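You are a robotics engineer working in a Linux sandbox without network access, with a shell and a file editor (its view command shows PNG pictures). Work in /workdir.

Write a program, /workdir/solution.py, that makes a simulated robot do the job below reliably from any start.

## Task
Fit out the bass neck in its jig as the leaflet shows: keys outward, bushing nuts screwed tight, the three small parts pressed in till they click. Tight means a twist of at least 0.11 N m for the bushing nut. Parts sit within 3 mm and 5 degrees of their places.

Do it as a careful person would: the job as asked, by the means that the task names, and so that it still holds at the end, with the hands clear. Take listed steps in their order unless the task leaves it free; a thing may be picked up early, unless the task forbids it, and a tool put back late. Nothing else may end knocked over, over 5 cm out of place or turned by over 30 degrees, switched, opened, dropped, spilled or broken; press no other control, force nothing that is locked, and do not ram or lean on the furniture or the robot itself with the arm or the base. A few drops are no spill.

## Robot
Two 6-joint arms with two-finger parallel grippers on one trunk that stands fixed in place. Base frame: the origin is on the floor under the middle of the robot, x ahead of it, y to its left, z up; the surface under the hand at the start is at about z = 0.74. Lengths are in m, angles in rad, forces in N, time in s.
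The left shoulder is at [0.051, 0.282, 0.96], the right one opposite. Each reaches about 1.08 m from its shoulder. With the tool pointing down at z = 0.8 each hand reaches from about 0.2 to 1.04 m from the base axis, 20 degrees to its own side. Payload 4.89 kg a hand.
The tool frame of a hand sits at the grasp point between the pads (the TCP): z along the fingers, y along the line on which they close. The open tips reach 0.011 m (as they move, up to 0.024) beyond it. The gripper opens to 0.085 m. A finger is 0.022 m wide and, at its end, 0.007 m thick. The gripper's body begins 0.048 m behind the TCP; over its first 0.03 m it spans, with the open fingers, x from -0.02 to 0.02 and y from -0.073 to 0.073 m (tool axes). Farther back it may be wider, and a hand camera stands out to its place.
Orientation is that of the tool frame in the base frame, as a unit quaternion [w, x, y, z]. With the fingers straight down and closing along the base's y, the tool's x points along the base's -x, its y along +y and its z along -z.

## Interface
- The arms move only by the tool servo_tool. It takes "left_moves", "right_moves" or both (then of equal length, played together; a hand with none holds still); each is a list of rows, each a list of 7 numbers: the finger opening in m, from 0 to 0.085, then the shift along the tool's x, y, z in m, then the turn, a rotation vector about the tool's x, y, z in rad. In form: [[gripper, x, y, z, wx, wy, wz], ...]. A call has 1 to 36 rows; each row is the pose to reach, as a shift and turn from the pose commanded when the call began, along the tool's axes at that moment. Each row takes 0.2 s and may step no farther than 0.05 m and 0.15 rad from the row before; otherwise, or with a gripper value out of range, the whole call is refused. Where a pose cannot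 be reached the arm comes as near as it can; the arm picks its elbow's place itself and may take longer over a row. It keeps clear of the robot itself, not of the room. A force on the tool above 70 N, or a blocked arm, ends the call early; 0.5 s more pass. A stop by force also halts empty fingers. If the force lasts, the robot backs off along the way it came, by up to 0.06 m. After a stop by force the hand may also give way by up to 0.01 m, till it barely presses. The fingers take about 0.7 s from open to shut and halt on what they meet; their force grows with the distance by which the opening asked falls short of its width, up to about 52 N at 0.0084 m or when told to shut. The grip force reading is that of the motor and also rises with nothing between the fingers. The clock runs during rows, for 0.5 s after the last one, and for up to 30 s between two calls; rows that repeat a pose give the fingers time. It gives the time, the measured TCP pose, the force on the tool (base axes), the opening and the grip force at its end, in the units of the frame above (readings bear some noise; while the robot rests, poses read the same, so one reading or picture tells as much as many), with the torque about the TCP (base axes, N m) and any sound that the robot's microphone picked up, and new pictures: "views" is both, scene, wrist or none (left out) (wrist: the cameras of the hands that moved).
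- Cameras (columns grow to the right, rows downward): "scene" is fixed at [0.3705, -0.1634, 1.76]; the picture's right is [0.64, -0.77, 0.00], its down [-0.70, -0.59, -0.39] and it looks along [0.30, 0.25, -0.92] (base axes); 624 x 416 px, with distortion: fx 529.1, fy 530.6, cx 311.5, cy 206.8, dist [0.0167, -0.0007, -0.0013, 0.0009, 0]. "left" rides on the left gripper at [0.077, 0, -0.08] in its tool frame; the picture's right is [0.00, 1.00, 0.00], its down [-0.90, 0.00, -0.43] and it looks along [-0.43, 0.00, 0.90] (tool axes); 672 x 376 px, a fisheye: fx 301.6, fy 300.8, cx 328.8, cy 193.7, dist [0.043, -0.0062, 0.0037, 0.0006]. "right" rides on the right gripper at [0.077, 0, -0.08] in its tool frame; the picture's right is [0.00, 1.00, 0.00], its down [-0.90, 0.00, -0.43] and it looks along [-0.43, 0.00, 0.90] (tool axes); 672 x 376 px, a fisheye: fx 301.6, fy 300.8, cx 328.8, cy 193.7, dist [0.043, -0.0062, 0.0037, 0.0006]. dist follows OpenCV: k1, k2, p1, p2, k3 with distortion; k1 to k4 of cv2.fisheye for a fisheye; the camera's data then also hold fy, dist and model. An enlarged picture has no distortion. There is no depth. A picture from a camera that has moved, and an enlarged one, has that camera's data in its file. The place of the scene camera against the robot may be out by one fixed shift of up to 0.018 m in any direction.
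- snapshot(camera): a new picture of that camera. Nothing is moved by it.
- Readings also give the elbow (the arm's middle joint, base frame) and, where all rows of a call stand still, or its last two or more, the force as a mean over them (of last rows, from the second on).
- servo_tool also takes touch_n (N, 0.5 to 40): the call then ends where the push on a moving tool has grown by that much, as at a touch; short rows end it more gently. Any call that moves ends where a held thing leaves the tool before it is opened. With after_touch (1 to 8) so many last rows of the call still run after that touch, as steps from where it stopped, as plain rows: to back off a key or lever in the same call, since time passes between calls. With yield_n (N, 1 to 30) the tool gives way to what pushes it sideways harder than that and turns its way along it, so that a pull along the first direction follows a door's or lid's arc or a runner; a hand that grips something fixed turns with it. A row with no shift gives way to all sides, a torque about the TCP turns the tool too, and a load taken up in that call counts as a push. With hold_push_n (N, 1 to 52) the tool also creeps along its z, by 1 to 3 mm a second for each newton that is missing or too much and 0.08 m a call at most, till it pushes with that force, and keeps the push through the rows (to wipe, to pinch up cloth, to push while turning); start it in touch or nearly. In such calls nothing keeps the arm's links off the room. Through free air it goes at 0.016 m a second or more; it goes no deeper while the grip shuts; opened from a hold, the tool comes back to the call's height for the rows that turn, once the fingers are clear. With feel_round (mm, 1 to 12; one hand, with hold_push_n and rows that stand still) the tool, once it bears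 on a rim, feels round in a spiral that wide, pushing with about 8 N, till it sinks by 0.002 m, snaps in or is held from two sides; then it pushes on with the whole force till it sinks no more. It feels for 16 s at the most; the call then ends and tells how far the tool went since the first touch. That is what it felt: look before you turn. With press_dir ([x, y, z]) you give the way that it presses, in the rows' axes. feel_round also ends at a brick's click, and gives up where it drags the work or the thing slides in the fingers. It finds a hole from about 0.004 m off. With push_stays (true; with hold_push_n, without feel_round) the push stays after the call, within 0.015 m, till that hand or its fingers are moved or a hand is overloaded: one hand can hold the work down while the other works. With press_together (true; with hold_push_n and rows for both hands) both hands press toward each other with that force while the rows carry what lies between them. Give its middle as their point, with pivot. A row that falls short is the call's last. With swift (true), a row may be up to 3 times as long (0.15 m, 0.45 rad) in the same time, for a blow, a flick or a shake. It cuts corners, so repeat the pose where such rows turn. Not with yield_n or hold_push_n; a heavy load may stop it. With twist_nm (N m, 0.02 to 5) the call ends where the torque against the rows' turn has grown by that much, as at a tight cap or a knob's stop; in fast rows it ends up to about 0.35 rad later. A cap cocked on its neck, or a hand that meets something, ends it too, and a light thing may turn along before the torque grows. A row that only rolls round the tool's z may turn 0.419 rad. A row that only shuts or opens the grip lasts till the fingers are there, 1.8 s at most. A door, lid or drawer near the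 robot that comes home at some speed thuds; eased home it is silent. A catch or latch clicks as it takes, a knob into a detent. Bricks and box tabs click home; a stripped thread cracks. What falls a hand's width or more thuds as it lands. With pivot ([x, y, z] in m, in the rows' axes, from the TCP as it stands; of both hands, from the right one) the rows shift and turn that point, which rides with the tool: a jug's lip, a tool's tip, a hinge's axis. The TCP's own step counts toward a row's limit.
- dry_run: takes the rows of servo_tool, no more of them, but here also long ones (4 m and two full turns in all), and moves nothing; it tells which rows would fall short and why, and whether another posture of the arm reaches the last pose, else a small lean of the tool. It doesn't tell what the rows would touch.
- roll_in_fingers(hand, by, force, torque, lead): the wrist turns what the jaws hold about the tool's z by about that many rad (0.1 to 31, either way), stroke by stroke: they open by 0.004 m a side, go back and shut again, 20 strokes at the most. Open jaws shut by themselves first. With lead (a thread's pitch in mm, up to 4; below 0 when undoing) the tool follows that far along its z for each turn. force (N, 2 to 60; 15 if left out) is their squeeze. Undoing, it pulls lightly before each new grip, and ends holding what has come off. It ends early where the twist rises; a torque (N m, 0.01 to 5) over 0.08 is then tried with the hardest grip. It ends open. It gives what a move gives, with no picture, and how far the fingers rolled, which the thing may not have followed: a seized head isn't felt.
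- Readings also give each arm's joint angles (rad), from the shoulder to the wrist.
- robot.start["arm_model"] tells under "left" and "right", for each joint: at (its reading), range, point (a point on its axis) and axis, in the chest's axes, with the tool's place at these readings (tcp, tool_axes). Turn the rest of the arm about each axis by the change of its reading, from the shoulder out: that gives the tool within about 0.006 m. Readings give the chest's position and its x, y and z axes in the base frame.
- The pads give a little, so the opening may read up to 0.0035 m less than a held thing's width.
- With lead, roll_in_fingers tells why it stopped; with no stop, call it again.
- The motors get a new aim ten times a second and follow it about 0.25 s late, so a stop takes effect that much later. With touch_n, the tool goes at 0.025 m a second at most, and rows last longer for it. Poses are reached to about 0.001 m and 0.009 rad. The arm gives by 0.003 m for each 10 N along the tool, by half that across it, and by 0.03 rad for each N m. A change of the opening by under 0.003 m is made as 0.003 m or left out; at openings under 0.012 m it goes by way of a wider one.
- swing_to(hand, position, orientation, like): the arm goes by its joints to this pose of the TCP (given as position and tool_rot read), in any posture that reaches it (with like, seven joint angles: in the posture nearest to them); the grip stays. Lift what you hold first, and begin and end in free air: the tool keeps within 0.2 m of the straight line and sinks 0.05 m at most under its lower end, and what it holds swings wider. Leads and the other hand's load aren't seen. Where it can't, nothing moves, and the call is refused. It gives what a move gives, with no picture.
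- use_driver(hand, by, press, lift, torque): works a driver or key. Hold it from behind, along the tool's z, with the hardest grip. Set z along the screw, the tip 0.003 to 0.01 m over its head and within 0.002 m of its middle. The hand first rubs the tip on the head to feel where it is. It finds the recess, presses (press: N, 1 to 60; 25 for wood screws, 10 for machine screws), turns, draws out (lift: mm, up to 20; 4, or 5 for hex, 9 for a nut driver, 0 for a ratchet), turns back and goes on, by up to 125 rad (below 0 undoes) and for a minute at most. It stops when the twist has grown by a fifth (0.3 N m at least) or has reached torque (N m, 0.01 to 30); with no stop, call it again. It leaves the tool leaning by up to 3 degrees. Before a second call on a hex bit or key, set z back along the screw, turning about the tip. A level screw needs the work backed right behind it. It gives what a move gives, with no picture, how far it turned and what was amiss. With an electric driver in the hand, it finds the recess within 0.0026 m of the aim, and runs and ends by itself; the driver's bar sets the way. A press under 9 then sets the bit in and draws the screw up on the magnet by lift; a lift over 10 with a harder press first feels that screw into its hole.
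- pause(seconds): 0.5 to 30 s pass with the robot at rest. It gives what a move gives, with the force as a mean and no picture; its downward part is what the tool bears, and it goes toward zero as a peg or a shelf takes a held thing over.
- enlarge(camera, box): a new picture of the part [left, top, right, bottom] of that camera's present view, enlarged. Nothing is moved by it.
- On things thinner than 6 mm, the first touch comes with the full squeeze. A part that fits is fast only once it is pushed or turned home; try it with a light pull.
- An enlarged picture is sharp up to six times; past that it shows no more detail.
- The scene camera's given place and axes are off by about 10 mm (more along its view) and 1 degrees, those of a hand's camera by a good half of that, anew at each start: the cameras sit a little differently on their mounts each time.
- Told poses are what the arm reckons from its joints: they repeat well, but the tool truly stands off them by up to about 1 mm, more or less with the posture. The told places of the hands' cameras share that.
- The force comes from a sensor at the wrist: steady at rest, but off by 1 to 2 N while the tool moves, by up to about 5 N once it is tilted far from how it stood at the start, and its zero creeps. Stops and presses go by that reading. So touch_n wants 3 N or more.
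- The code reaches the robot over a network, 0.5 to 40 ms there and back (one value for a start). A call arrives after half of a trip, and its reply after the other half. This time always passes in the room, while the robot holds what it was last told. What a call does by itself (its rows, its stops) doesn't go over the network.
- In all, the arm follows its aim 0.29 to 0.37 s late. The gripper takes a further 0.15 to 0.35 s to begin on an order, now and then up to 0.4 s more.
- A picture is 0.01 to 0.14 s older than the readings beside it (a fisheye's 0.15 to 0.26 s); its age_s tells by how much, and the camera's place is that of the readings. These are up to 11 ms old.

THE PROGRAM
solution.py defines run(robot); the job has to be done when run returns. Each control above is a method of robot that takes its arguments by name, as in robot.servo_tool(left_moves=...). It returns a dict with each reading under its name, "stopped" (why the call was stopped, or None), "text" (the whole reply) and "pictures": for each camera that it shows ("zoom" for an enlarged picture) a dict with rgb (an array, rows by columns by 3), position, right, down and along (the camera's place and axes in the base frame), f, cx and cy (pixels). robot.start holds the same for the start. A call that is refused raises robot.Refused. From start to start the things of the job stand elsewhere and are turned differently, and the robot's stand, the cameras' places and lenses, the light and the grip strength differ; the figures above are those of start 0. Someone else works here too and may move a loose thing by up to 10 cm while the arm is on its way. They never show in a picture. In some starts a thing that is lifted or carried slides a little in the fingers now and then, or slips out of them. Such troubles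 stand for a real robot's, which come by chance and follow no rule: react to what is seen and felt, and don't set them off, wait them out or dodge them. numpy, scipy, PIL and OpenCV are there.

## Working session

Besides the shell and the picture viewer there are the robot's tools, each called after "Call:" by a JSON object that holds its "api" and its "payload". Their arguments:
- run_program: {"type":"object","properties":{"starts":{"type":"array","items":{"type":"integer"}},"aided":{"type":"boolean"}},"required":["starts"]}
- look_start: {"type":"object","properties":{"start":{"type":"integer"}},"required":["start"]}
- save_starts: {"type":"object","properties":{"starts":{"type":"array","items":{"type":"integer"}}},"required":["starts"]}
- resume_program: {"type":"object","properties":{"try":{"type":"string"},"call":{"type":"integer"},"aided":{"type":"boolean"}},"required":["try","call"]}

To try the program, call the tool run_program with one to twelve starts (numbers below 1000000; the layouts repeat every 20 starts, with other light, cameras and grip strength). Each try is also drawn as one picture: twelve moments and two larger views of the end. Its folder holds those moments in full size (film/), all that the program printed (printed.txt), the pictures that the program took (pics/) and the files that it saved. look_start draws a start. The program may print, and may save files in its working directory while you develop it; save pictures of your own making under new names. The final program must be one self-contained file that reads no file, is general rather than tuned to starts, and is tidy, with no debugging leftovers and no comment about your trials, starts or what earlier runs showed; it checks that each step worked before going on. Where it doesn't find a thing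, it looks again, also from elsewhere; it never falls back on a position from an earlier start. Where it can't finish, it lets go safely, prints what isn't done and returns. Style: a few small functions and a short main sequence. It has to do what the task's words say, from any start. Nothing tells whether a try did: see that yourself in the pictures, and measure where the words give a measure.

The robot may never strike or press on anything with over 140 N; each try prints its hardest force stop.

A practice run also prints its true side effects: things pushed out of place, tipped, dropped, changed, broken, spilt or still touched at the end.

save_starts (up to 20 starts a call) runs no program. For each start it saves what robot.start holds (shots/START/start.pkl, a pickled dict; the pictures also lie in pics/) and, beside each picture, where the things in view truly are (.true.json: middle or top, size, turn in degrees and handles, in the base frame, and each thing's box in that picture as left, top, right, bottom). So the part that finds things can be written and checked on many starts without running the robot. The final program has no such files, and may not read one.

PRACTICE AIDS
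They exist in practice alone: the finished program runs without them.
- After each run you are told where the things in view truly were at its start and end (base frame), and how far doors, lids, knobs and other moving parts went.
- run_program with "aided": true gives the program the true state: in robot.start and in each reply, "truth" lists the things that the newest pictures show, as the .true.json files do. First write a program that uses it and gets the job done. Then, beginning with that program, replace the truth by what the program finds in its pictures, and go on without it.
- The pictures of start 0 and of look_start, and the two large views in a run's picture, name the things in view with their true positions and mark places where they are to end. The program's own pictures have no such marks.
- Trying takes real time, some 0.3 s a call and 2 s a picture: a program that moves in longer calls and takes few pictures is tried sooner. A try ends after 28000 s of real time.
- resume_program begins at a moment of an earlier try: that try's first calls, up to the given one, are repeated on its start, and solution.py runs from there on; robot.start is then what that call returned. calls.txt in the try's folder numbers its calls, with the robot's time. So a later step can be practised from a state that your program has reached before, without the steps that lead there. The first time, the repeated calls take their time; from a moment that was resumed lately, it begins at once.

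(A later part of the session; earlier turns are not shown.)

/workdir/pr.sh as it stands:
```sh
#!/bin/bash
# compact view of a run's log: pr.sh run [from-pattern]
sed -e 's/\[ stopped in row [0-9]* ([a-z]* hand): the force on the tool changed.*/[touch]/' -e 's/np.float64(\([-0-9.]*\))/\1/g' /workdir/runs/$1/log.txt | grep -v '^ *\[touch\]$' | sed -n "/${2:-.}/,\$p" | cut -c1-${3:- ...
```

Call:
{"api": "run_program", "payload": {"starts": [46,47,48,49,50,53], "aided": true}}

```text
start 46: the program ran to its end; ended at 2413 s after 966 calls; force stops 0; side effects: none; picture: runs/027_start46/film.png
truly, at the start (base frame, m): bass neck middle [0.688, -0.255, 0.752], turned -89.0 degrees; machine head middle [0.446, -0.07, 0.766], turned 88.0 degrees; machine head middle [0.328, -0.124, 0.766], turned 79.0 degrees; machine head middle [0.337, -0.047, 0.766], turned -109.0 degrees; machine head middle [0.459, -0.323, 0.766], turned 55.0 degrees; bushing nut middle [0.543, 0.215, 0.76], turned -56.0 degrees; bushing nut middle [0.596, 0.31, 0.748], turned 150.0 degrees; bushing nut middle [0.727, 0.033, 0.748], turned 179.0 degrees; bushing nut middle [0.376, 0.215, 0.748], turned -69.0 degrees; string nut middle [0.339, 0.121, 0.743], turned -153.0 degrees; truss rod cover middle [0.431, -0.017, 0.744], turned 30.0 degrees; string retainer middle [0.723, 0.149, 0.749], turned 139.0 degrees; parts board middle [0.538, 0.257, 0.749], turned -100.0 degrees; bass body middle [0.586, 0.527, 0.767], turned -90.0 degrees; bass body leaflet middle [0.874, 0.52, 0.879], turned -90.0 degrees; bass neck leaflet middle [0.879, -0.092, 0.879], turned -93.0 degrees
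truly, at the end (base frame, m): bass neck middle [0.563, -0.088, 0.785], turned -90.0 degrees; machine head middle [0.61, 0.127, 0.784], turned -92.0 degrees; machine head middle [0.61, 0.075, 0.785], turned -92.0 degrees; machine head middle [0.514, 0.129, 0.784], turned 88.0 degrees; machine head middle [0.514, 0.077, 0.785], turned 87.0 degrees; bushing nut middle [0.587, 0.128, 0.789], turned -75.0 degrees; bushing nut middle [0.537, 0.076, 0.789], turned 42.0 degrees; bushing nut middle [0.587, 0.076, 0.789], turned 105.0 degrees; bushing nut middle [0.537, 0.128, 0.789], turned -77.0 degrees; string nut middle [0.562, -0.006, 0.796], turned -90.0 degrees; truss rod cover middle [0.562, 0.022, 0.786], turned -90.0 degrees; string retainer middle [0.562, 0.05, 0.789], turned 104.0 degrees; sticker roll middle [0.405, -0.74, 0.814], turned -90.0 degrees; clothes brush middle [0.315, -0.725, 0.818], turned -82.0 degrees; folded orange t-shirt middle [0.357, -0.727, 0.792], turned -90.0 degrees; folded orange t-shirt middle [0.37, -0.728, 0.771], turned -89.0 degrees
Trouble: the string nut has slipped out
RESULT left: [] real 2767 s

start 47: the program ran to its end; ended at 2463 s after 1054 calls; force stops 0; side effects: none; picture: runs/027_start47/film.png
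truly, at the start (base frame, m): bass neck middle [0.727, -0.157, 0.752], turned -90.0 degrees; machine head middle [0.375, 0.108, 0.766], turned -171.0 degrees; machine head middle [0.346, 0.198, 0.766], turned -72.0 degrees; machine head middle [0.395, -0.147, 0.766], turned 36.0 degrees; machine head middle [0.502, -0.133, 0.766], turned -10.0 degrees; bushing nut middle [0.469, 0.419, 0.748], turned -26.0 degrees; bushing nut middle [0.435, 0.154, 0.748], turned 115.0 degrees; bushing nut middle [0.375, 0.311, 0.748], turned -154.0 degrees; bushing nut middle [0.636, 0.394, 0.76], turned 12.0 degrees; string nut middle [0.756, 0.194, 0.743], turned 50.0 degrees; truss rod cover middle [0.643, 0.023, 0.744], turned 177.0 degrees; string retainer middle [0.401, 0.358, 0.749], turned 103.0 degrees; parts board middle [0.557, 0.339, 0.749], turned -88.0 degrees
truly, at the end (base frame, m): bass neck middle [0.562, 0.012, 0.785], turned -90.0 degrees; machine head middle [0.514, 0.229, 0.784], turned 87.0 degrees; machine head middle [0.61, 0.227, 0.784], turned -93.0 degrees; machine head middle [0.514, 0.177, 0.785], turned 88.0 degrees; machine head middle [0.61, 0.175, 0.785], turned -93.0 degrees; bushing nut middle [0.537, 0.176, 0.789], turned -104.0 degrees; bushing nut middle [0.587, 0.228, 0.789], turned 135.0 degrees; bushing nut middle [0.537, 0.228, 0.789], turned -163.0 degrees; bushing nut middle [0.587, 0.176, 0.789], turned -105.0 degrees; string nut middle [0.562, 0.093, 0.796], turned -90.0 degrees; truss rod cover middle [0.562, 0.121, 0.786], turned -90.0 degrees; string retainer middle [0.562, 0.15, 0.789], turned 106.0 degrees; sticker roll middle [0.405, -0.64, 0.814], turned -90.0 degrees; clothes brush middle [0.315, -0.625, 0.818], turned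 -82.0 degrees; folded orange t-shirt middle [0.357, -0.627, 0.792], turned -90.0 degrees; bass body middle [0.586, 0.627, 0.767], turned -90.0 degrees
Trouble: the machine head has slipped out
Trouble: the bushing nut has slipped out
Trouble: the string nut is not where it was
RESULT left: [] real 2836 s

start 48: the program ran to its end; ended at 2304 s after 950 calls; force stops 0; side effects: none; picture: runs/027_start48/film.png
truly, at the start (base frame, m): bass neck middle [0.719, -0.265, 0.752], turned -91.0 degrees; machine head middle [0.728, 0.087, 0.766], turned -47.0 degrees; machine head middle [0.412, -0.168, 0.766], turned 25.0 degrees; machine head middle [0.328, -0.248, 0.766], turned 111.0 degrees; machine head middle [0.45, -0.452, 0.766], turned 151.0 degrees; bushing nut middle [0.373, 0.08, 0.748], turned -167.0 degrees; bushing nut middle [0.419, 0.248, 0.748], turned -159.0 degrees; bushing nut middle [0.473, 0.274, 0.748], turned -139.0 degrees; bushing nut middle [0.409, 0.155, 0.748], turned 88.0 degrees; string nut middle [0.423, -0.043, 0.743], turned -12.0 degrees; truss rod cover middle [0.756, 0.181, 0.744], turned 102.0 degrees; string retainer middle [0.476, -0.084, 0.749], turned -64.0 degrees; parts board middle [0.545, 0.195, 0.749], turned -90.0 degrees; orange t-shirt middle [0.628, -0.726, 0.776], its own corners (two of the hem, then the upper outer ends) [[0.549, -0.73, 0.745], [0.621, -0.722, 0.745], [0.677, -0.824, 0.745], [0.573, -0.649, 0.745]], the middle of its top edge [0.712, -0.749, 0.749], 21% lying open; white tub middle [0.625, -0.735, 0.775], turned -90.0 degrees; bass neck leaflet middle [0.87, -0.129, 0.879], turned -89.0 degrees
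truly, at the end (base frame, m): bass neck middle [0.563, -0.138, 0.785], turned -90.0 degrees; machine head middle [0.61, 0.077, 0.784], turned -92.0 degrees; machine head middle [0.514, 0.078, 0.784], turned 88.0 degrees; machine head middle [0.61, 0.025, 0.785], turned -93.0 degrees; machine head middle [0.514, 0.027, 0.785], turned 87.0 degrees; bushing nut middle [0.537, 0.078, 0.789], turned 166.0 degrees; bushing nut middle [0.537, 0.026, 0.789], turned 166.0 degrees; bushing nut middle [0.587, 0.026, 0.789], turned 105.0 degrees; bushing nut middle [0.587, 0.078, 0.789], turned 45.0 degrees; string nut middle [0.563, -0.057, 0.796], turned 90.0 degrees; truss rod cover middle [0.563, -0.029, 0.786], turned -91.0 degrees; string retainer middle [0.563, 0.0, 0.789], turned -92.0 degrees; sticker roll middle [0.405, -0.79, 0.814], turned -90.0 degrees; clothes brush middle [0.315, -0.775, 0.818], turned -82.0 degrees; folded orange t-shirt middle [0.357, -0.777, 0.792], turned -90.0 degrees; folded orange t-shirt middle [0.37, -0.778, 0.771], turned -89.0 degrees
RESULT left: [] real 2677 s

start 49: the program ran to its end; ended at 2982 s after 1198 calls; force stops 0; side effects: none; picture: runs/027_start49/film.png
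truly, at the start (base frame, m): bass neck middle [0.73, -0.213, 0.752], turned -90.0 degrees; machine head middle [0.371, 0.225, 0.766], turned -35.0 degrees; machine head middle [0.442, 0.121, 0.766], turned -165.0 degrees; machine head middle [0.499, -0.177, 0.766], turned -14.0 degrees; machine head middle [0.395, -0.096, 0.766], turned 69.0 degrees; bushing nut middle [0.673, 0.298, 0.76], turned -138.0 degrees; bushing nut middle [0.501, 0.21, 0.748], turned 10.0 degrees; bushing nut middle [0.743, 0.332, 0.748], turned 149.0 degrees; bushing nut middle [0.54, 0.003, 0.748], turned 91.0 degrees; string nut middle [0.795, 0.231, 0.743], turned -4.0 degrees; truss rod cover middle [0.761, 0.117, 0.744], turned -28.0 degrees; string retainer middle [0.808, -0.073, 0.749], turned -24.0 degrees; parts board middle [0.586, 0.299, 0.749], turned -92.0 degrees; bass body middle [0.636, 0.577, 0.767], turned -90.0 degrees; orange t-shirt middle [0.678, -0.626, 0.776], its own corners (two of the hem, then the upper outer ends) [[0.599, -0.631, 0.745], [0.671, -0.622, 0.745], [0.727, -0.724, 0.745], [0.623, -0.549, 0.745]], the middle of its top edge [0.762, -0.649, 0.749], 21% lying open
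truly, at the end (base frame, m): bass neck middle [0.73, -0.213, 0.752], turned -90.0 degrees; machine head middle [0.565, 0.178, 0.785], turned 90.0 degrees; machine head middle [0.66, 0.178, 0.785], turned -90.0 degrees; machine head middle [0.564, 0.126, 0.785], turned 91.0 degrees; machine head middle [0.66, 0.126, 0.785], turned -90.0 degrees; bushing nut middle [0.673, 0.298, 0.76], turned -138.0 degrees; bushing nut middle [0.501, 0.21, 0.748], turned 10.0 degrees; bushing nut middle [0.743, 0.332, 0.748], turned 149.0 degrees; bushing nut middle [0.54, 0.003, 0.748], turned 91.0 degrees; string nut middle [0.795, 0.231, 0.743], turned -4.0 degrees; truss rod cover middle [0.761, 0.117, 0.744], turned -28.0 degrees; string retainer middle [0.808, -0.073, 0.749], turned -24.0 degrees; clothes brush middle [0.365, -0.675, 0.818], turned -82.0 degrees; sticker roll middle [0.455, -0.69, 0.814], turned -90.0 degrees; folded orange t-shirt middle [0.407, -0.677, 0.792], turned -90.0 degrees; folded orange t-shirt middle [0.42, -0.678, 0.771], turned -89.0 degrees
Trouble: the machine head has slipped out
Trouble: the machine head has slipped out
Trouble: the machine head is not where it was
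Trouble: the machine head sits askew in the fingers
Trouble: the jig is not ready for the neck
Trouble: the jig is not ready for the neck
Trouble: the jig is not ready for the neck
Trouble: the jig is not ready for the neck
Trouble: the jig is not ready for the neck
Trouble: the jig is not ready for the neck
Trouble: the jig is not ready for the neck
Trouble: the jig is not ready for the neck
Trouble: the jig is not ready for the neck
Trouble: the jig is not ready for the neck
RESULT left: [4, 5, 6, 7, 8, 9, 10, 11] real 3304 s

start 50: the program ran to its end; ended at 1754 s after 592 calls; force stops 0; side effects: none; picture: runs/027_start50/film.png
truly, at the start (base frame, m): bass neck middle [0.748, -0.2, 0.752], turned -93.0 degrees; machine head middle [0.51, -0.046, 0.766], turned 151.0 degrees; machine head middle [0.504, -0.214, 0.766], turned -148.0 degrees; machine head middle [0.386, -0.262, 0.766], turned -110.0 degrees; machine head middle [0.489, -0.463, 0.766], turned -44.0 degrees; bushing nut middle [0.447, 0.132, 0.748], turned 103.0 degrees; bushing nut middle [0.782, 0.102, 0.748], turned 158.0 degrees; bushing nut middle [0.611, 0.155, 0.76], turned -20.0 degrees; bushing nut middle [0.736, 0.242, 0.748], turned 6.0 degrees; string nut middle [0.449, 0.044, 0.743], turned -5.0 degrees; truss rod cover middle [0.334, 0.203, 0.744], turned 166.0 degrees; string retainer middle [0.349, 0.121, 0.749], turned 126.0 degrees; parts board middle [0.588, 0.204, 0.749], turned -89.0 degrees
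truly, at the end (base frame, m): bass neck middle [0.748, -0.2, 0.752], turned -93.0 degrees; machine head middle [0.51, -0.046, 0.766], turned 151.0 degrees; machine head middle [0.66, 0.078, 0.785], turned -91.0 degrees; machine head middle [0.565, 0.078, 0.785], turned 90.0 degrees; machine head middle [0.66, 0.027, 0.785], turned -90.0 degrees; bushing nut middle [0.447, 0.132, 0.748], turned 103.0 degrees; bushing nut middle [0.782, 0.102, 0.748], turned 158.0 degrees; bushing nut middle [0.611, 0.155, 0.76], turned -20.0 degrees; bushing nut middle [0.736, 0.242, 0.748], turned 6.0 degrees; string nut middle [0.449, 0.044, 0.743], turned -5.0 degrees; truss rod cover middle [0.334, 0.203, 0.744], turned 166.0 degrees; string retainer middle [0.349, 0.121, 0.749], turned 126.0 degrees; clothes brush middle [0.365, -0.775, 0.818], turned -82.0 degrees; sticker roll middle [0.455, -0.79, 0.814], turned -90.0 degrees; folded orange t-shirt middle [0.407, -0.777, 0.792], turned -90.0 degrees; folded orange t-shirt middle [0.42, -0.778, 0.771], turned -89.0 degrees
Trouble: no loose machine head is found
Trouble: no loose machine head is found
Trouble: no loose machine head is found
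Trouble: no loose machine head is found
Trouble: no loose machine head is found
Trouble: no loose machine head is found
Trouble: no loose machine head is found
Trouble: no loose machine head is found
Trouble: no loose machine head is found
Trouble: no loose machine head is found
RESULT left: [3, 4, 5, 6, 7, 8, 9, 10, 11] real 4079 s

start 53: the program ran to its end; ended at 2378 s after 945 calls; force stops 0; side effects: none; picture: runs/027_start53/film.png
truly, at the start (base frame, m): bass neck middle [0.794, -0.236, 0.752], turned -90.0 degrees; machine head middle [0.549, 0.035, 0.766], turned -118.0 degrees; machine head middle [0.499, -0.158, 0.766], turned 6.0 degrees; machine head middle [0.45, -0.267, 0.766], turned 138.0 degrees; machine head middle [0.531, -0.351, 0.766], turned -109.0 degrees; bushing nut middle [0.519, 0.22, 0.748], turned -119.0 degrees; bushing nut middle [0.488, 0.102, 0.748], turned 70.0 degrees; bushing nut middle [0.724, 0.287, 0.76], turned -104.0 degrees; bushing nut middle [0.81, 0.152, 0.748], turned -123.0 degrees; string nut middle [0.46, 0.159, 0.743], turned -142.0 degrees; truss rod cover middle [0.797, 0.063, 0.744], turned -108.0 degrees; string retainer middle [0.86, 0.211, 0.749], turned 92.0 degrees; parts board middle [0.643, 0.264, 0.749], turned -91.0 degrees; orange t-shirt middle [0.728, -0.676, 0.776], its own corners (two of the hem, then the upper outer ends) [[0.649, -0.68, 0.745], [0.721, -0.672, 0.745], [0.777, -0.774, 0.745], [0.673, -0.599, 0.745]], the middle of its top edge [0.812, -0.699, 0.749], 21% lying open; white tub middle [0.725, -0.685, 0.775], turned -90.0 degrees; sticker roll middle [0.505, -0.74, 0.814], turned -90.0 degrees
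truly, at the end (base frame, m): bass neck middle [0.663, -0.088, 0.785], turned -90.0 degrees; machine head middle [0.71, 0.127, 0.784], turned -92.0 degrees; machine head middle [0.614, 0.129, 0.784], turned 87.0 degrees; machine head middle [0.71, 0.075, 0.785], turned -93.0 degrees; machine head middle [0.614, 0.077, 0.785], turned 88.0 degrees; bushing nut middle [0.637, 0.128, 0.789], turned -107.0 degrees; bushing nut middle [0.687, 0.076, 0.789], turned 50.0 degrees; bushing nut middle [0.637, 0.076, 0.789], turned -139.0 degrees; bushing nut middle [0.687, 0.128, 0.789], turned -104.0 degrees; string nut middle [0.663, -0.007, 0.796], turned 90.0 degrees; truss rod cover middle [0.663, 0.022, 0.786], turned -89.0 degrees; string retainer middle [0.662, 0.05, 0.789], turned 59.0 degrees; clothes brush middle [0.415, -0.725, 0.818], turned -82.0 degrees; sticker roll middle [0.505, -0.74, 0.814], turned -90.0 degrees; folded orange t-shirt middle [0.457, -0.727, 0.792], turned -90.0 degrees; folded orange t-shirt middle [0.47, -0.728, 0.771], turned -89.0 degrees
Trouble: the string nut has slipped out
Trouble: the truss rod cover sits askew in the fingers
RESULT left: [] real 2734 s
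```

```bash
cd /workdir; ./pr.sh 027_start50 . 150 | sed -n '1,/state 0/p' | grep -v "short" | cut -c1-130 | head -120
```

```text
    survey 28 [26]
    big bass neck 0.81 [758.2  -9.9 740. ] yaw -93.5 tilt 0.0
    big parts board 0.74 [586.5 204.6 740. ] yaw -89.5 tilt 0.0
    spot 1.01 bushing nut [446.  132.7 740.7] yaw -136.0 tilt 1.6
    examine 1.13 ('bushing nut', '[446.1 132.7 740.6] yaw 43.6 tilt 1.4') [54, 55]
    spot 0.96 bushing nut [780.8 102.1 740.9] yaw -140.7 tilt 0.8
    examine 1.03 ('bushing nut', '[780.7 102.6 740.7] yaw 38.0 tilt 0.2') [56, 57]
    spot 1.26 string retainer [348.9 121.2 739.6] yaw -160.3 tilt 2.1
    examine 1.43 ('string retainer', '[348.3 121.6 740. ] yaw 5.0 tilt 0.8') [58, 59]
    spot 0.98 machine head [ 363.8 -253.5  739.6] yaw -110.4 tilt 0.2
    examine 1.14 ('machine head', '[ 363.5 -253.6  740.2] yaw -110.0 tilt 0.1') [60, 61]
    spot 0.96 bushing nut [735.4 242.  740.4] yaw -115.0 tilt 2.3
    examine 0.98 ('bushing nut', '[735.  242.2 740.2] yaw -174.2 tilt 0.6') [62, 63]
    spot 0.89 machine head [ 490.4 -194.1  740. ] yaw -148.5 tilt 0.8
    examine 1.15 ('machine head', '[ 490.3 -193.7  739.9] yaw -148.1 tilt 0.1') [64, 65]
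    spot 0.92 machine head [ 472.1 -479.1  740.4] yaw -44.5 tilt 0.6
    examine 1.13 ('machine head', '[ 472.1 -479.   739.8] yaw -44.5 tilt 0.1') [66, 67]
    spot 0.90 machine head [519.9 -25.8 739.5] yaw 151.4 tilt 0.6
    examine 0.58 ('truss rod cover', '[519.3 -21.4 747.6] yaw 26.1 tilt 176.8') [68, 69]
    spot 0.69 string nut [ 603.5 -150.7  755.1] yaw 1.6 tilt 92.2
    spot 0.97 string nut [442.7  45.9 741.9] yaw -14.2 tilt 86.1
    examine 1.25 ('string nut', '[442.5  45.8 743.1] yaw -14.5 tilt 89.7') [70, 71]
    spot 1.22 truss rod cover [332.5 204.3 740.1] yaw 168.0 tilt 2.7
    examine 1.28 ('truss rod cover', '[332.4 204.  740.2] yaw 166.3 tilt 1.3') [72, 73]
    spot 0.59 bushing nut [844.2 254.1 750.9] yaw 51.3 tilt 93.8
    spot 0.62 bushing nut [853.    3.9 744.7] yaw -1.4 tilt 49.9
    spot 0.68 bushing nut [ 828.2 -412.4  751.3] yaw 55.4 tilt 97.7
    spot 0.56 bushing nut [918.8 407.1 751.6] yaw -110.1 tilt 98.2
    spot 0.72 bushing nut [ 865.4 -572.   752.2] yaw 61.3 tilt 102.4
    spot 0.70 bushing nut [ 474.3 -571.5  752. ] yaw 59.0 tilt 103.1
    spot 0.62 bushing nut [634.7 376.8 751.8] yaw -117.4 tilt 100.6
    spot 0.69 bushing nut [ 383.8 -571.3  752.4] yaw 59.0 tilt 104.1
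    spot 0.72 bushing nut [ 297.7 -571.2  752.5] yaw 59.3 tilt 104.5
    spot 0.57 bushing nut [920.6 303.6 750.1] yaw -116.9 tilt 94.1
    spot 0.65 bushing nut [ 347.2 -571.3  752.5] yaw 58.6 tilt 104.2
    spot 0.68 bushing nut [ 509.  -571.5  752.4] yaw 60.2 tilt 103.5
    spot 0.78 bushing nut [ 667.6 -349.4  752.5] yaw -179.5 tilt 109.1
    spot 0.60 bushing nut [ 440.9 -571.3  752.2] yaw 59.5 tilt 103.5
    spot 0.60 bushing nut [ 704.  -435.6  775.8] yaw -122.9 tilt 97.2
    spot 0.68 bushing nut [ 575.8 -393.1  763. ] yaw 58.6 tilt 97.8
    spot 0.55 bushing nut [649.4 253.9 764.5] yaw 60.9 tilt 100.5
    spot 0.63 bushing nut [ 529.  -571.4  752.2] yaw 61.7 tilt 103.1
    examine 0.00 None [74, 75]
    examine 0.36 ('bushing nut', '[ 295.8 -557.1  753. ] yaw -120.3 tilt 99.0') [76, 77]
    examine 0.00 None []
    examine 0.00 None [78, 79]
    examine 0.00 None [80, 81]
    examine 0.40 ('bushing nut', '[ 615.6 -149.6  763.8] yaw 173.8 tilt 106.3') [82, 83]
    examine 0.00 None [84, 85]
    examine 0.40 ('bushing nut', '[ 504.9 -571.   753.7] yaw 60.1 tilt 102.5') [86, 87]
    examine 0.50 ('bushing nut', '[ 820.9 -398.4  745.6] yaw -10.4 tilt 55.1') [88, 89]
    examine 0.00 None [90, 91]
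    survey 28 [92]
    spot 0.59 bushing nut [899.6 384.6 745.9] yaw -0.1 tilt 50.7
    spot 0.65 bushing nut [ 919.2 -555.5  751.2] yaw -120.2 tilt 95.2
    spot 0.60 bushing nut [ 297.9 -573.6  751.8] yaw 60.5 tilt 98.2
    spot 0.62 bushing nut [236.1 153.9 752. ] yaw -29.8 tilt 100.4
    spot 0.59 bushing nut [ 240.9 -244.3  751.7] yaw -79.6 tilt 99.4
    spot 0.57 bushing nut [246.3 221.8 751.9] yaw -30.5 tilt 100.6
    spot 0.59 machine head [ 246.  -352.8  754.3] yaw 87.5 tilt 101.3
    spot 0.60 bushing nut [246.   10.7 751.9] yaw -30.6 tilt 100.7
    spot 0.63 bushing nut [ 540.7 -573.5  751.3] yaw 60.2 tilt 95.5
    examine 0.00 None []
    examine 0.41 ('bushing nut', '[ 532.1 -571.3  754.1] yaw 59.7 tilt 101.9') [120, 121]
    examine 0.24 ('bushing nut', '[245.9 150.6 751.8] yaw 178.8 tilt 103.8') [122, 123]
    examine 0.18 ('bushing nut', '[252.6   3.6 749.1] yaw 173.8 tilt 100.1') [124, 125]
    examine 0.34 ('bushing nut', '[ 293.9 -571.3  754. ] yaw 61.4 tilt 102.2') [126, 127]
    examine 0.35 ('bushing nut', '[ 245.6 -258.2  752.1] yaw -177.7 tilt 104.0') [128, 129]
    examine 0.00 None []
    examine 0.50 ('machine head', '[ 233.6 -347.4  755.3] yaw 91.9 tilt 102.2') [130]
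    examine 0.29 ('bushing nut', '[252.8 230.7 751.5] yaw 153.8 tilt 100.3') [131, 132]
== state 0 at call 349, real 2493 s, cpu 1663 s, sim None
```

```bash
cd /workdir && ./pr.sh 027_start49 . 150 | sed -n '1,/state 0/p' | cut -c1-130 | grep -v -E "spot 0\.[56]" | head -90
```

```text
    survey 28 [26]
    big bass neck 0.79 [731.7 -24.3 740. ] yaw -90.2 tilt 0.0
    big parts board 0.63 [587.6 298.4 740. ] yaw -92.1 tilt 0.0
    spot 0.88 bushing nut [745.3 329.7 740.1] yaw 26.8 tilt 3.8
    examine 0.85 ('bushing nut', '[743.7 330.8 747.4] yaw -151.0 tilt 0.2') [54, 55]
    spot 0.93 machine head [360.5 204.5 740.2] yaw -33.5 tilt 0.8
    examine 1.11 ('machine head', '[359.1 204.6 742.4] yaw -34.5 tilt 0.4') [56, 57]
    spot 0.93 machine head [437.3 142.  740.8] yaw -163.9 tilt 0.3
    examine 1.11 ('machine head', '[436.6 142.3 742.7] yaw -165.4 tilt 0.5') [58, 59]
    spot 0.88 machine head [ 417.5 -105.5  740.5] yaw 69.6 tilt 0.3
    examine 1.05 ('machine head', '[ 417.7 -105.5  740.1] yaw 70.0 tilt 0.1') [60, 61]
    spot 0.92 bushing nut [541.7   1.6 740.4] yaw 29.2 tilt 2.5
    examine 1.01 ('bushing nut', '[541.2   1.  743. ] yaw -147.9 tilt 2.5') [62, 63]
    spot 0.99 bushing nut [502.8 208.5 740.9] yaw -170.8 tilt 1.7
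    examine 1.06 ('bushing nut', '[502.  208.  743.8] yaw -170.0 tilt 1.5') [64, 65]
    spot 0.86 machine head [ 494.  -200.1  740.2] yaw -16.3 tilt 0.9
    examine 1.08 ('machine head', '[ 494.5 -200.7  740.2] yaw -14.1 tilt 0.1') [66, 67]
    spot 0.77 string nut [788.4 233.6 751.7] yaw -40.6 tilt 86.7
    spot 1.12 string retainer [807.9 -74.3 740.2] yaw 178.0 tilt 0.7
    examine 1.25 ('string retainer', '[808.4 -74.2 739.9] yaw 174.2 tilt 0.2') [68, 69]
    spot 0.82 string nut [801.6 229.8 743.8] yaw 174.6 tilt 91.7
    spot 1.18 truss rod cover [763.5 115.1 739.8] yaw -28.1 tilt 4.2
    examine 1.17 ('truss rod cover', '[763.1 114.5 743.6] yaw -29.1 tilt 3.0') [70, 71]
    spot 0.79 string nut [856.7 367.5 751.5] yaw -72.2 tilt 86.0
    spot 0.79 string nut [ 846.9 -211.1  752.3] yaw -59.0 tilt 94.8
    spot 0.70 string nut [860.9  95.2 742.8] yaw -6.7 tilt 91.8
    spot 0.70 string nut [ 849.2 -100.6  751.6] yaw -55.2 tilt 93.0
    spot 0.78 string nut [ 915.7 -211.3  751.8] yaw -169.3 tilt 177.8
    spot 0.79 string nut [ 609.1 -232.   762.7] yaw 169.2 tilt 178.6
    spot 0.86 string nut [498.6 270.1 740.4] yaw -3.8 tilt 0.2
    examine 1.02 ('string nut', '[496.3 272.7 745.1] yaw 45.8 tilt 141.8') [72, 73]
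    spot 0.74 bushing nut [ 911.8 -473.5  752.2] yaw 61.0 tilt 102.2
    spot 0.71 bushing nut [ 669.8 -249.2  752.4] yaw 179.8 tilt 110.3
    examine 0.55 ('bushing nut', '[805.7 238.9 753.1] yaw 173.6 tilt 114.3') [74, 75]
    examine 0.00 None [76, 77]
    examine 0.46 ('bushing nut', '[ 844.9 -205.8  747.1] yaw -0.3 tilt 58.1') [78, 79]
    examine 0.60 ('bushing nut', '[852.  377.8 751.6] yaw -99.2 tilt 99.6') [80]
    examine 0.37 ('bushing nut', '[ 916.9 -211.8  746. ] yaw -0.2 tilt 48.9') [81]
    examine 0.68 ('bushing nut', '[786.1 236.3 747.7] yaw -7.6 tilt 59.8') [82, 83]
    examine 0.00 None []
    examine 0.00 None [84, 85]
    examine 0.35 ('bushing nut', '[863.1  92.2 748.7] yaw 1.3 tilt 55.7') [86, 87]
    examine 0.57 ('bushing nut', '[ 850.7 -114.6  754.8] yaw -9.4 tilt 55.7') [88, 89]
    survey 28 [90]
    examine 0.26 ('bushing nut', '[ 248.5 -186.2  752.8] yaw 173.1 tilt 108.2') [118, 119]
    examine 0.00 None []
    examine 0.00 None [120, 121]
    examine 0.52 ('bushing nut', '[ 870.3 -457.2  734.8] yaw -82.7 tilt 62.5') [122]
    examine 0.41 ('bushing nut', '[ 550.3 -458.9  753.3] yaw -118.3 tilt 98.7') [123, 124]
    examine 0.44 ('bushing nut', '[254.3  43.8 751.7] yaw 149.5 tilt 101.2') [125, 126]
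    examine 0.00 None []
    examine 0.00 None [127, 128]
    examine 0.45 ('bushing nut', '[692.9 525.3 752.3] yaw 179.7 tilt 106.3') [129, 130]
    examine 0.24 ('bushing nut', '[ 249.1 -150.7  752.3] yaw 169.0 tilt 110.1') [131, 132]
== state 0 at call 362, real 1367 s, cpu 479 s, sim None
```

```bash
cd /workdir && wc -l src/*.py && ls && cat src/g_survey.py
```

```text
   89 src/a_geometry.py
  181 src/b_shapes.py
  191 src/c_vision.py
  201 src/d_hand.py
   85 src/e_jig.py
  226 src/f_bench.py
  191 src/g_survey.py
  235 src/h_handle.py
  306 src/i_fit.py
 1705 total
__pycache__
build.py
dev_a.py
dev_b.py
dev_c.py
dev_collect.py
dev_common.py
dev_d.py
dev_e.py
dev_f.py
dev_g.py
dev_h.py
dev_i.py
dev_j.py
dev_tail.py
devlib.py
devrun.py
dv.py
ed.py
eng.py
exd.py
ld0.py
mk.sh
montage.py
mot.py
pics
pr.sh
prog.py
runs
shots
solution.py
src
start0
stats.py
t1.py
t10.py
t11.py
t12.py
t13.py
t14.py
t15.py
t16.py
t17.py
t18.py
t19.py
t2.py
t20.py
t21.py
t22.py
t23.py
t24.py
t25.py
t26.py
t27.py
t28.py
t29.py
t3.py
t30.py
t31.py
t32.py
t33.py
t4.py
t5.py
t5b.py
t6.py
t7.py
t8.py
t9.py
tmp
# ---------------------------------------------------------------- finding

LIKELY, CONFIRMED, SURE = 0.55, 0.73, 1.0
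PATIENCE = 9


def find_jig(bench, hand):
    """Finds the jig, and measures by it the camera's mount and the arm's offset."""
    for place in ((0.62, 0.1), (0.55, -0.15), (0.55, 0.3)):
        target = np.r_[place, TABLE]
        bench.go(hand, aim(target, 0.42, 0, 0.2))
        sure, guess = find_big([hand.look(target, 0.55)], JIG.shape, target + 0.024 * Z, (0.25, 0.3), AFLOAT)
        if sure > 0.7:
            break
    else:
        raise Trouble("the jig is not found")
    plate = apply(guess, 0.024 * Z)
    yaw = hand.heading(tool_pose(plate))
    stands = [tool_pose(plate + 0.2 * Z, yaw + a) for a in (2.35, 0.8, -0.8, -2.35)]
    stands += [tool_pose(plate + 0.06 * Z, yaw + a) for a in (-2.35, -0.8, 0.8, 2.35)]
    stands += [tool_pose(plate + 0.13 * Z + side * Y, yaw) for side in (-0.09, 0.09)]
    stands += [aim(plate, 0.24, yaw + a, 0.8) for a in (-0.7, 0.7)]
    views = [hand.look(plate, 0.25) for T in stands if hand.reaches(T) and hand.move(T, rest=2)]
    hand.mount, T = calibrate(views, JIG.shape, guess)
    if not bench.things:
        bench.add(Thing(JIG, pose([*T[:2, 3], TABLE], rot(yaw_of(T) * Z))))
    hand.world = pose(bench.one(JIG).T[:3, 3] - T[:3, 3])


def look_at(bench, target, span, distance, yaws):
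    """A picture of a place, from the steepest stand that is safe, or no picture."""
    for (farther, lean), hand, yaw in product(((1, 0.3), (1.2, 0.55), (1.5, 0.8)), bench.nearest_first(target), yaws):
        T = aim(target, distance * farther, yaw, lean)
        if bench.exposure(T, hand.opening) < 0 and hand.reaches(T) and attempt(bench, Bench.go, hand, T):
            return [hand.look(target, span)]
    return []


def look_round(bench, target, span):
    """Pictures of a place from its left and from its right."""
    return sum((look_at(bench, target, span, 0.2, side * np.array([0.9, 0.5, 1.4])) for side in (1, -1)), [])


def survey(bench, middle, half, yaw):
    """Pictures that cover the bench within half of the middle."""
    views = []
    along, across = (np.linspace(0.1 - reach, reach - 0.1, int(np.ceil(reach / 0.07)) - 1) for reach in half)
    for k, y in enumerate(across):
        for x in along[::(-1) ** k]:
            views += look_at(bench, middle + [x, y, 0], 0.33, 0.3, [yaw])
    return views


def spots(bench, views, middle, half):
    """Places where the views show a small cluster of edges that no known big thing explains, the likeliest first."""
    grid, _, busy = plan(views, middle, half)
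    busy = busy[::2, ::2]
    known = np.zeros(busy.shape, np.uint8)
    for thing in bench.things:
        if thing.kind not in PARTS:
            points = apply(thing.T, thing.kind.shape.samples[:, :3])
            for u, v in np.round((points - grid[0, 0])[:, :2] / CELL).astype(int):
                cv2.circle(known, (int(u), int(v)), 1, 1, -1)
    busy *= 1 - known
    lump = gaussian_filter(busy, 2.8) - gaussian_filter(busy, 9)
    peaks = (lump == maximum_filter(lump, 7)) & (lump > 0.08)
    return grid[peaks][np.argsort(-lump[peaks])]


def judge(views, kind, T, others):
    """The merit of a part at T, and that part. It is high where the views bear the part out better than
    right beside it, and nil where the part would lie inside something or lean on nothing."""
    shape, thing = kind.shape, Thing(kind, T)
    nearest = min((other.distance(apply(inv(place), thing.points)).min() for other, place in others), default=1)
    stable = any(abs(np.degrees(tilt_of(T)) - lie[0]) < 8 for lie in kind.lies)
    if nearest < -3 * MM or nearest > 3 * MM and not stable:
        return 0, thing
    along = np.cross(np.cross(Z, T[:3, 1]), Z)
    sides = [side / norm(side) for side in (along, -along, np.cross(along, Z), np.cross(Z, along))]
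    beside = max(evidence(views, shape, pose(side * (np.ptp(thing.points @ side) + 2 * MM)) @ T, others) for side in sides)
    score = scan(views[:2], shape, [T], np.zeros((1, 3)), others)[0][0]
    return score + evidence(views, shape, T, others) - 0.5 * beside, thing


def clutter(views, thing, others):
    """How many edges there are round a thing; it is high among the drawings of a leaflet."""
    shape, foot = thing.kind.shape, np.r_[thing.middle[:2], thing.points[:, 2].min()]
    return plan(views, foot, [shape.radius + 0.02] * 2, [*others, (shape, thing.T)])[2].mean()


def identify(bench, views, kinds, near, spread, leaning=False):
    """The merit of the part that best explains what the views show near a point, and that part.
    With leaning, it may also rest otherwise than it would on a level top."""
    others, levels, fits = bench.solids(near, within=0.07), bench.levels(near), [(0, None)]
    views = [view for view in views if view.free(near + level(ring(0.015, corners=4), 0)).all()]
    views = sorted(views, key=lambda view: norm(view.project(near) - view.centre))[:4]
    for rank, kind in product(range(5), kinds):
        if not views or rank >= len(kind.lies) or fits[0][0] > SURE:
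            continue
        poses = [pose([*near[:2], height]) @ T for height in levels for T in kind.rests(*kind.lies[rank])]
        shifts = square(min(spread, kind.shape.radius - 4 * MM), 1.5 * MM)
        for score, T in scan(views[:2], kind.shape, poses, shifts, others)[:2]:
            for U in (T, turned(T, apply(T, kind.shape.middle), np.pi * Z)) if score > 0.15 else ():
                U = refine(views, kind.shape, U, RESTING, (2, 1.4, 1, 0.7, 0.4), others)
                fits = ranked([*fits, judge(views, kind, U, others)])
    for merit, thing in fits[:4]:
        if leaning and merit > 0 and fits[0][0] < SURE:
            kind, turn = thing.kind, min(0.15, 2.5 * MM / thing.kind.shape.radius)
            T = climb(views, kind.shape, thing.T, (2 * MM, turn, turn, turn), (2, 2, 1, 1, 0.5), others)[1]
            merit, thing = judge(views, kind, refine(views, kind.shape, T, ASLANT, (1, 0.7, 0.4), others), others)
            fits = ranked([*fits, (merit - 0.12, thing)])
    merit, thing = fits[0]
    return merit and merit - 1.5 * max(0, clutter(views, thing, others) - 0.22), thing


def examine(bench, kinds, near):
    """Looks closely at a place; notes and gives the part that lies there, if there is one."""
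    views = look_round(bench, near, 0.12)
    merit, thing = identify(bench, views, kinds, near, 0.012, leaning=True)
    log("examine", f"{merit:.2f}", thing and (thing.kind.name, pp(thing.T)), [v.n for v in views])  #D
    if merit < (CONFIRMED if len(views) > 1 else SURE):
        return None
    if tilt_of(thing.T) < 0.07:
        thing.T = turned(thing.T, thing.middle, swing(thing.T[:3, 2], Z))
    bench.add(thing)
    return thing


def missing(bench, kinds):
    return [kind for kind in kinds if len(bench.all(kind)) < kind.count]


def find_neck_and_board(bench, views, kinds, middle, half):
    for kind in missing(bench, kinds):
        terms, others = (views, kind.shape, middle + 0.005 * Z, half), bench.solids(middle, within=1)
        sure, T = find_big(*terms, others=others)
        log("big", kind.name, f"{sure:.2f}", pp(T))  #D
        if kind is NECK and sure < 0.7:
            sure, T = ranked([(sure, T), find_aslant(*terms, others)])[0]
        if sure > 0.55:
            bench.add(Thing(kind, T))


def find_parts(bench, views, kinds, middle, half):
    """Examines the spots that look much like a missing part, and then those that look a little like one."""
    def worth_a_look(near):
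        parts = [thing for thing in bench.things if thing.kind in PARTS]
        return missing(bench, kinds) and all(t.distance([[*near[:2], t.middle[2]]]) > 6 * MM for t in parts)

    def look_closer(guess):
        examine(bench, sorted(missing(bench, kinds), key=lambda kind: kind is not guess.kind), guess.core)

    doubts = []
    for near in filter(worth_a_look, spots(bench, views, middle, half)):
        merit, guess = identify(bench, views, missing(bench, kinds), near, 0.02)
        if merit > LIKELY: log("spot", f"{merit:.2f}", guess.kind.name, pp(guess.T))  #D
        if merit > 0.85:
            look_closer(guess)
        elif merit > LIKELY:
            doubts.append((merit, guess))
    for _, guess in ranked(doubts)[:10]:
        if worth_a_look(guess.core):
            look_closer(guess)


def comb(bench, kinds, middle, half, yaw):
    """Notes the missing things that lie within half of the middle."""
    views = survey(bench, middle, half, yaw)
    log("survey", len(views), [v.n for v in views[:1]])  #D
    if views:
        find_neck_and_board(bench, views, [kind for kind in kinds if kind not in PARTS], middle, half + 0.06)
        find_parts(bench, views, [kind for kind in kinds if kind in PARTS], middle, half + 0.03)


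def search(bench, kinds):
    """Looks for what is missing: round the place of the last loss, then all over the bench, from ever new sides."""
    middle = bench.one(JIG).T[:3, 3] + [-0.03, -0.14, 0.01]
    if missing(bench, kinds) and bench.lost_at is not None and NECK not in missing(bench, kinds):
        comb(bench, kinds, np.r_[bench.lost_at[:2], middle[2]], np.array([0.15, 0.15]), 0)
    for _ in range(3):
        if missing(bench, kinds) and bench.vain_searches < PATIENCE:
            comb(bench, kinds, middle, np.array([0.3, 0.5]), 0.7 * np.sin(2.1 * bench.vain_searches))
            bench.vain_searches += bool(missing(bench, kinds))


def take_stock(bench):
    for hand in bench.hands[::-1]:
        find_jig(bench, hand)
    search(bench, (NECK, BOARD, *PARTS))
```

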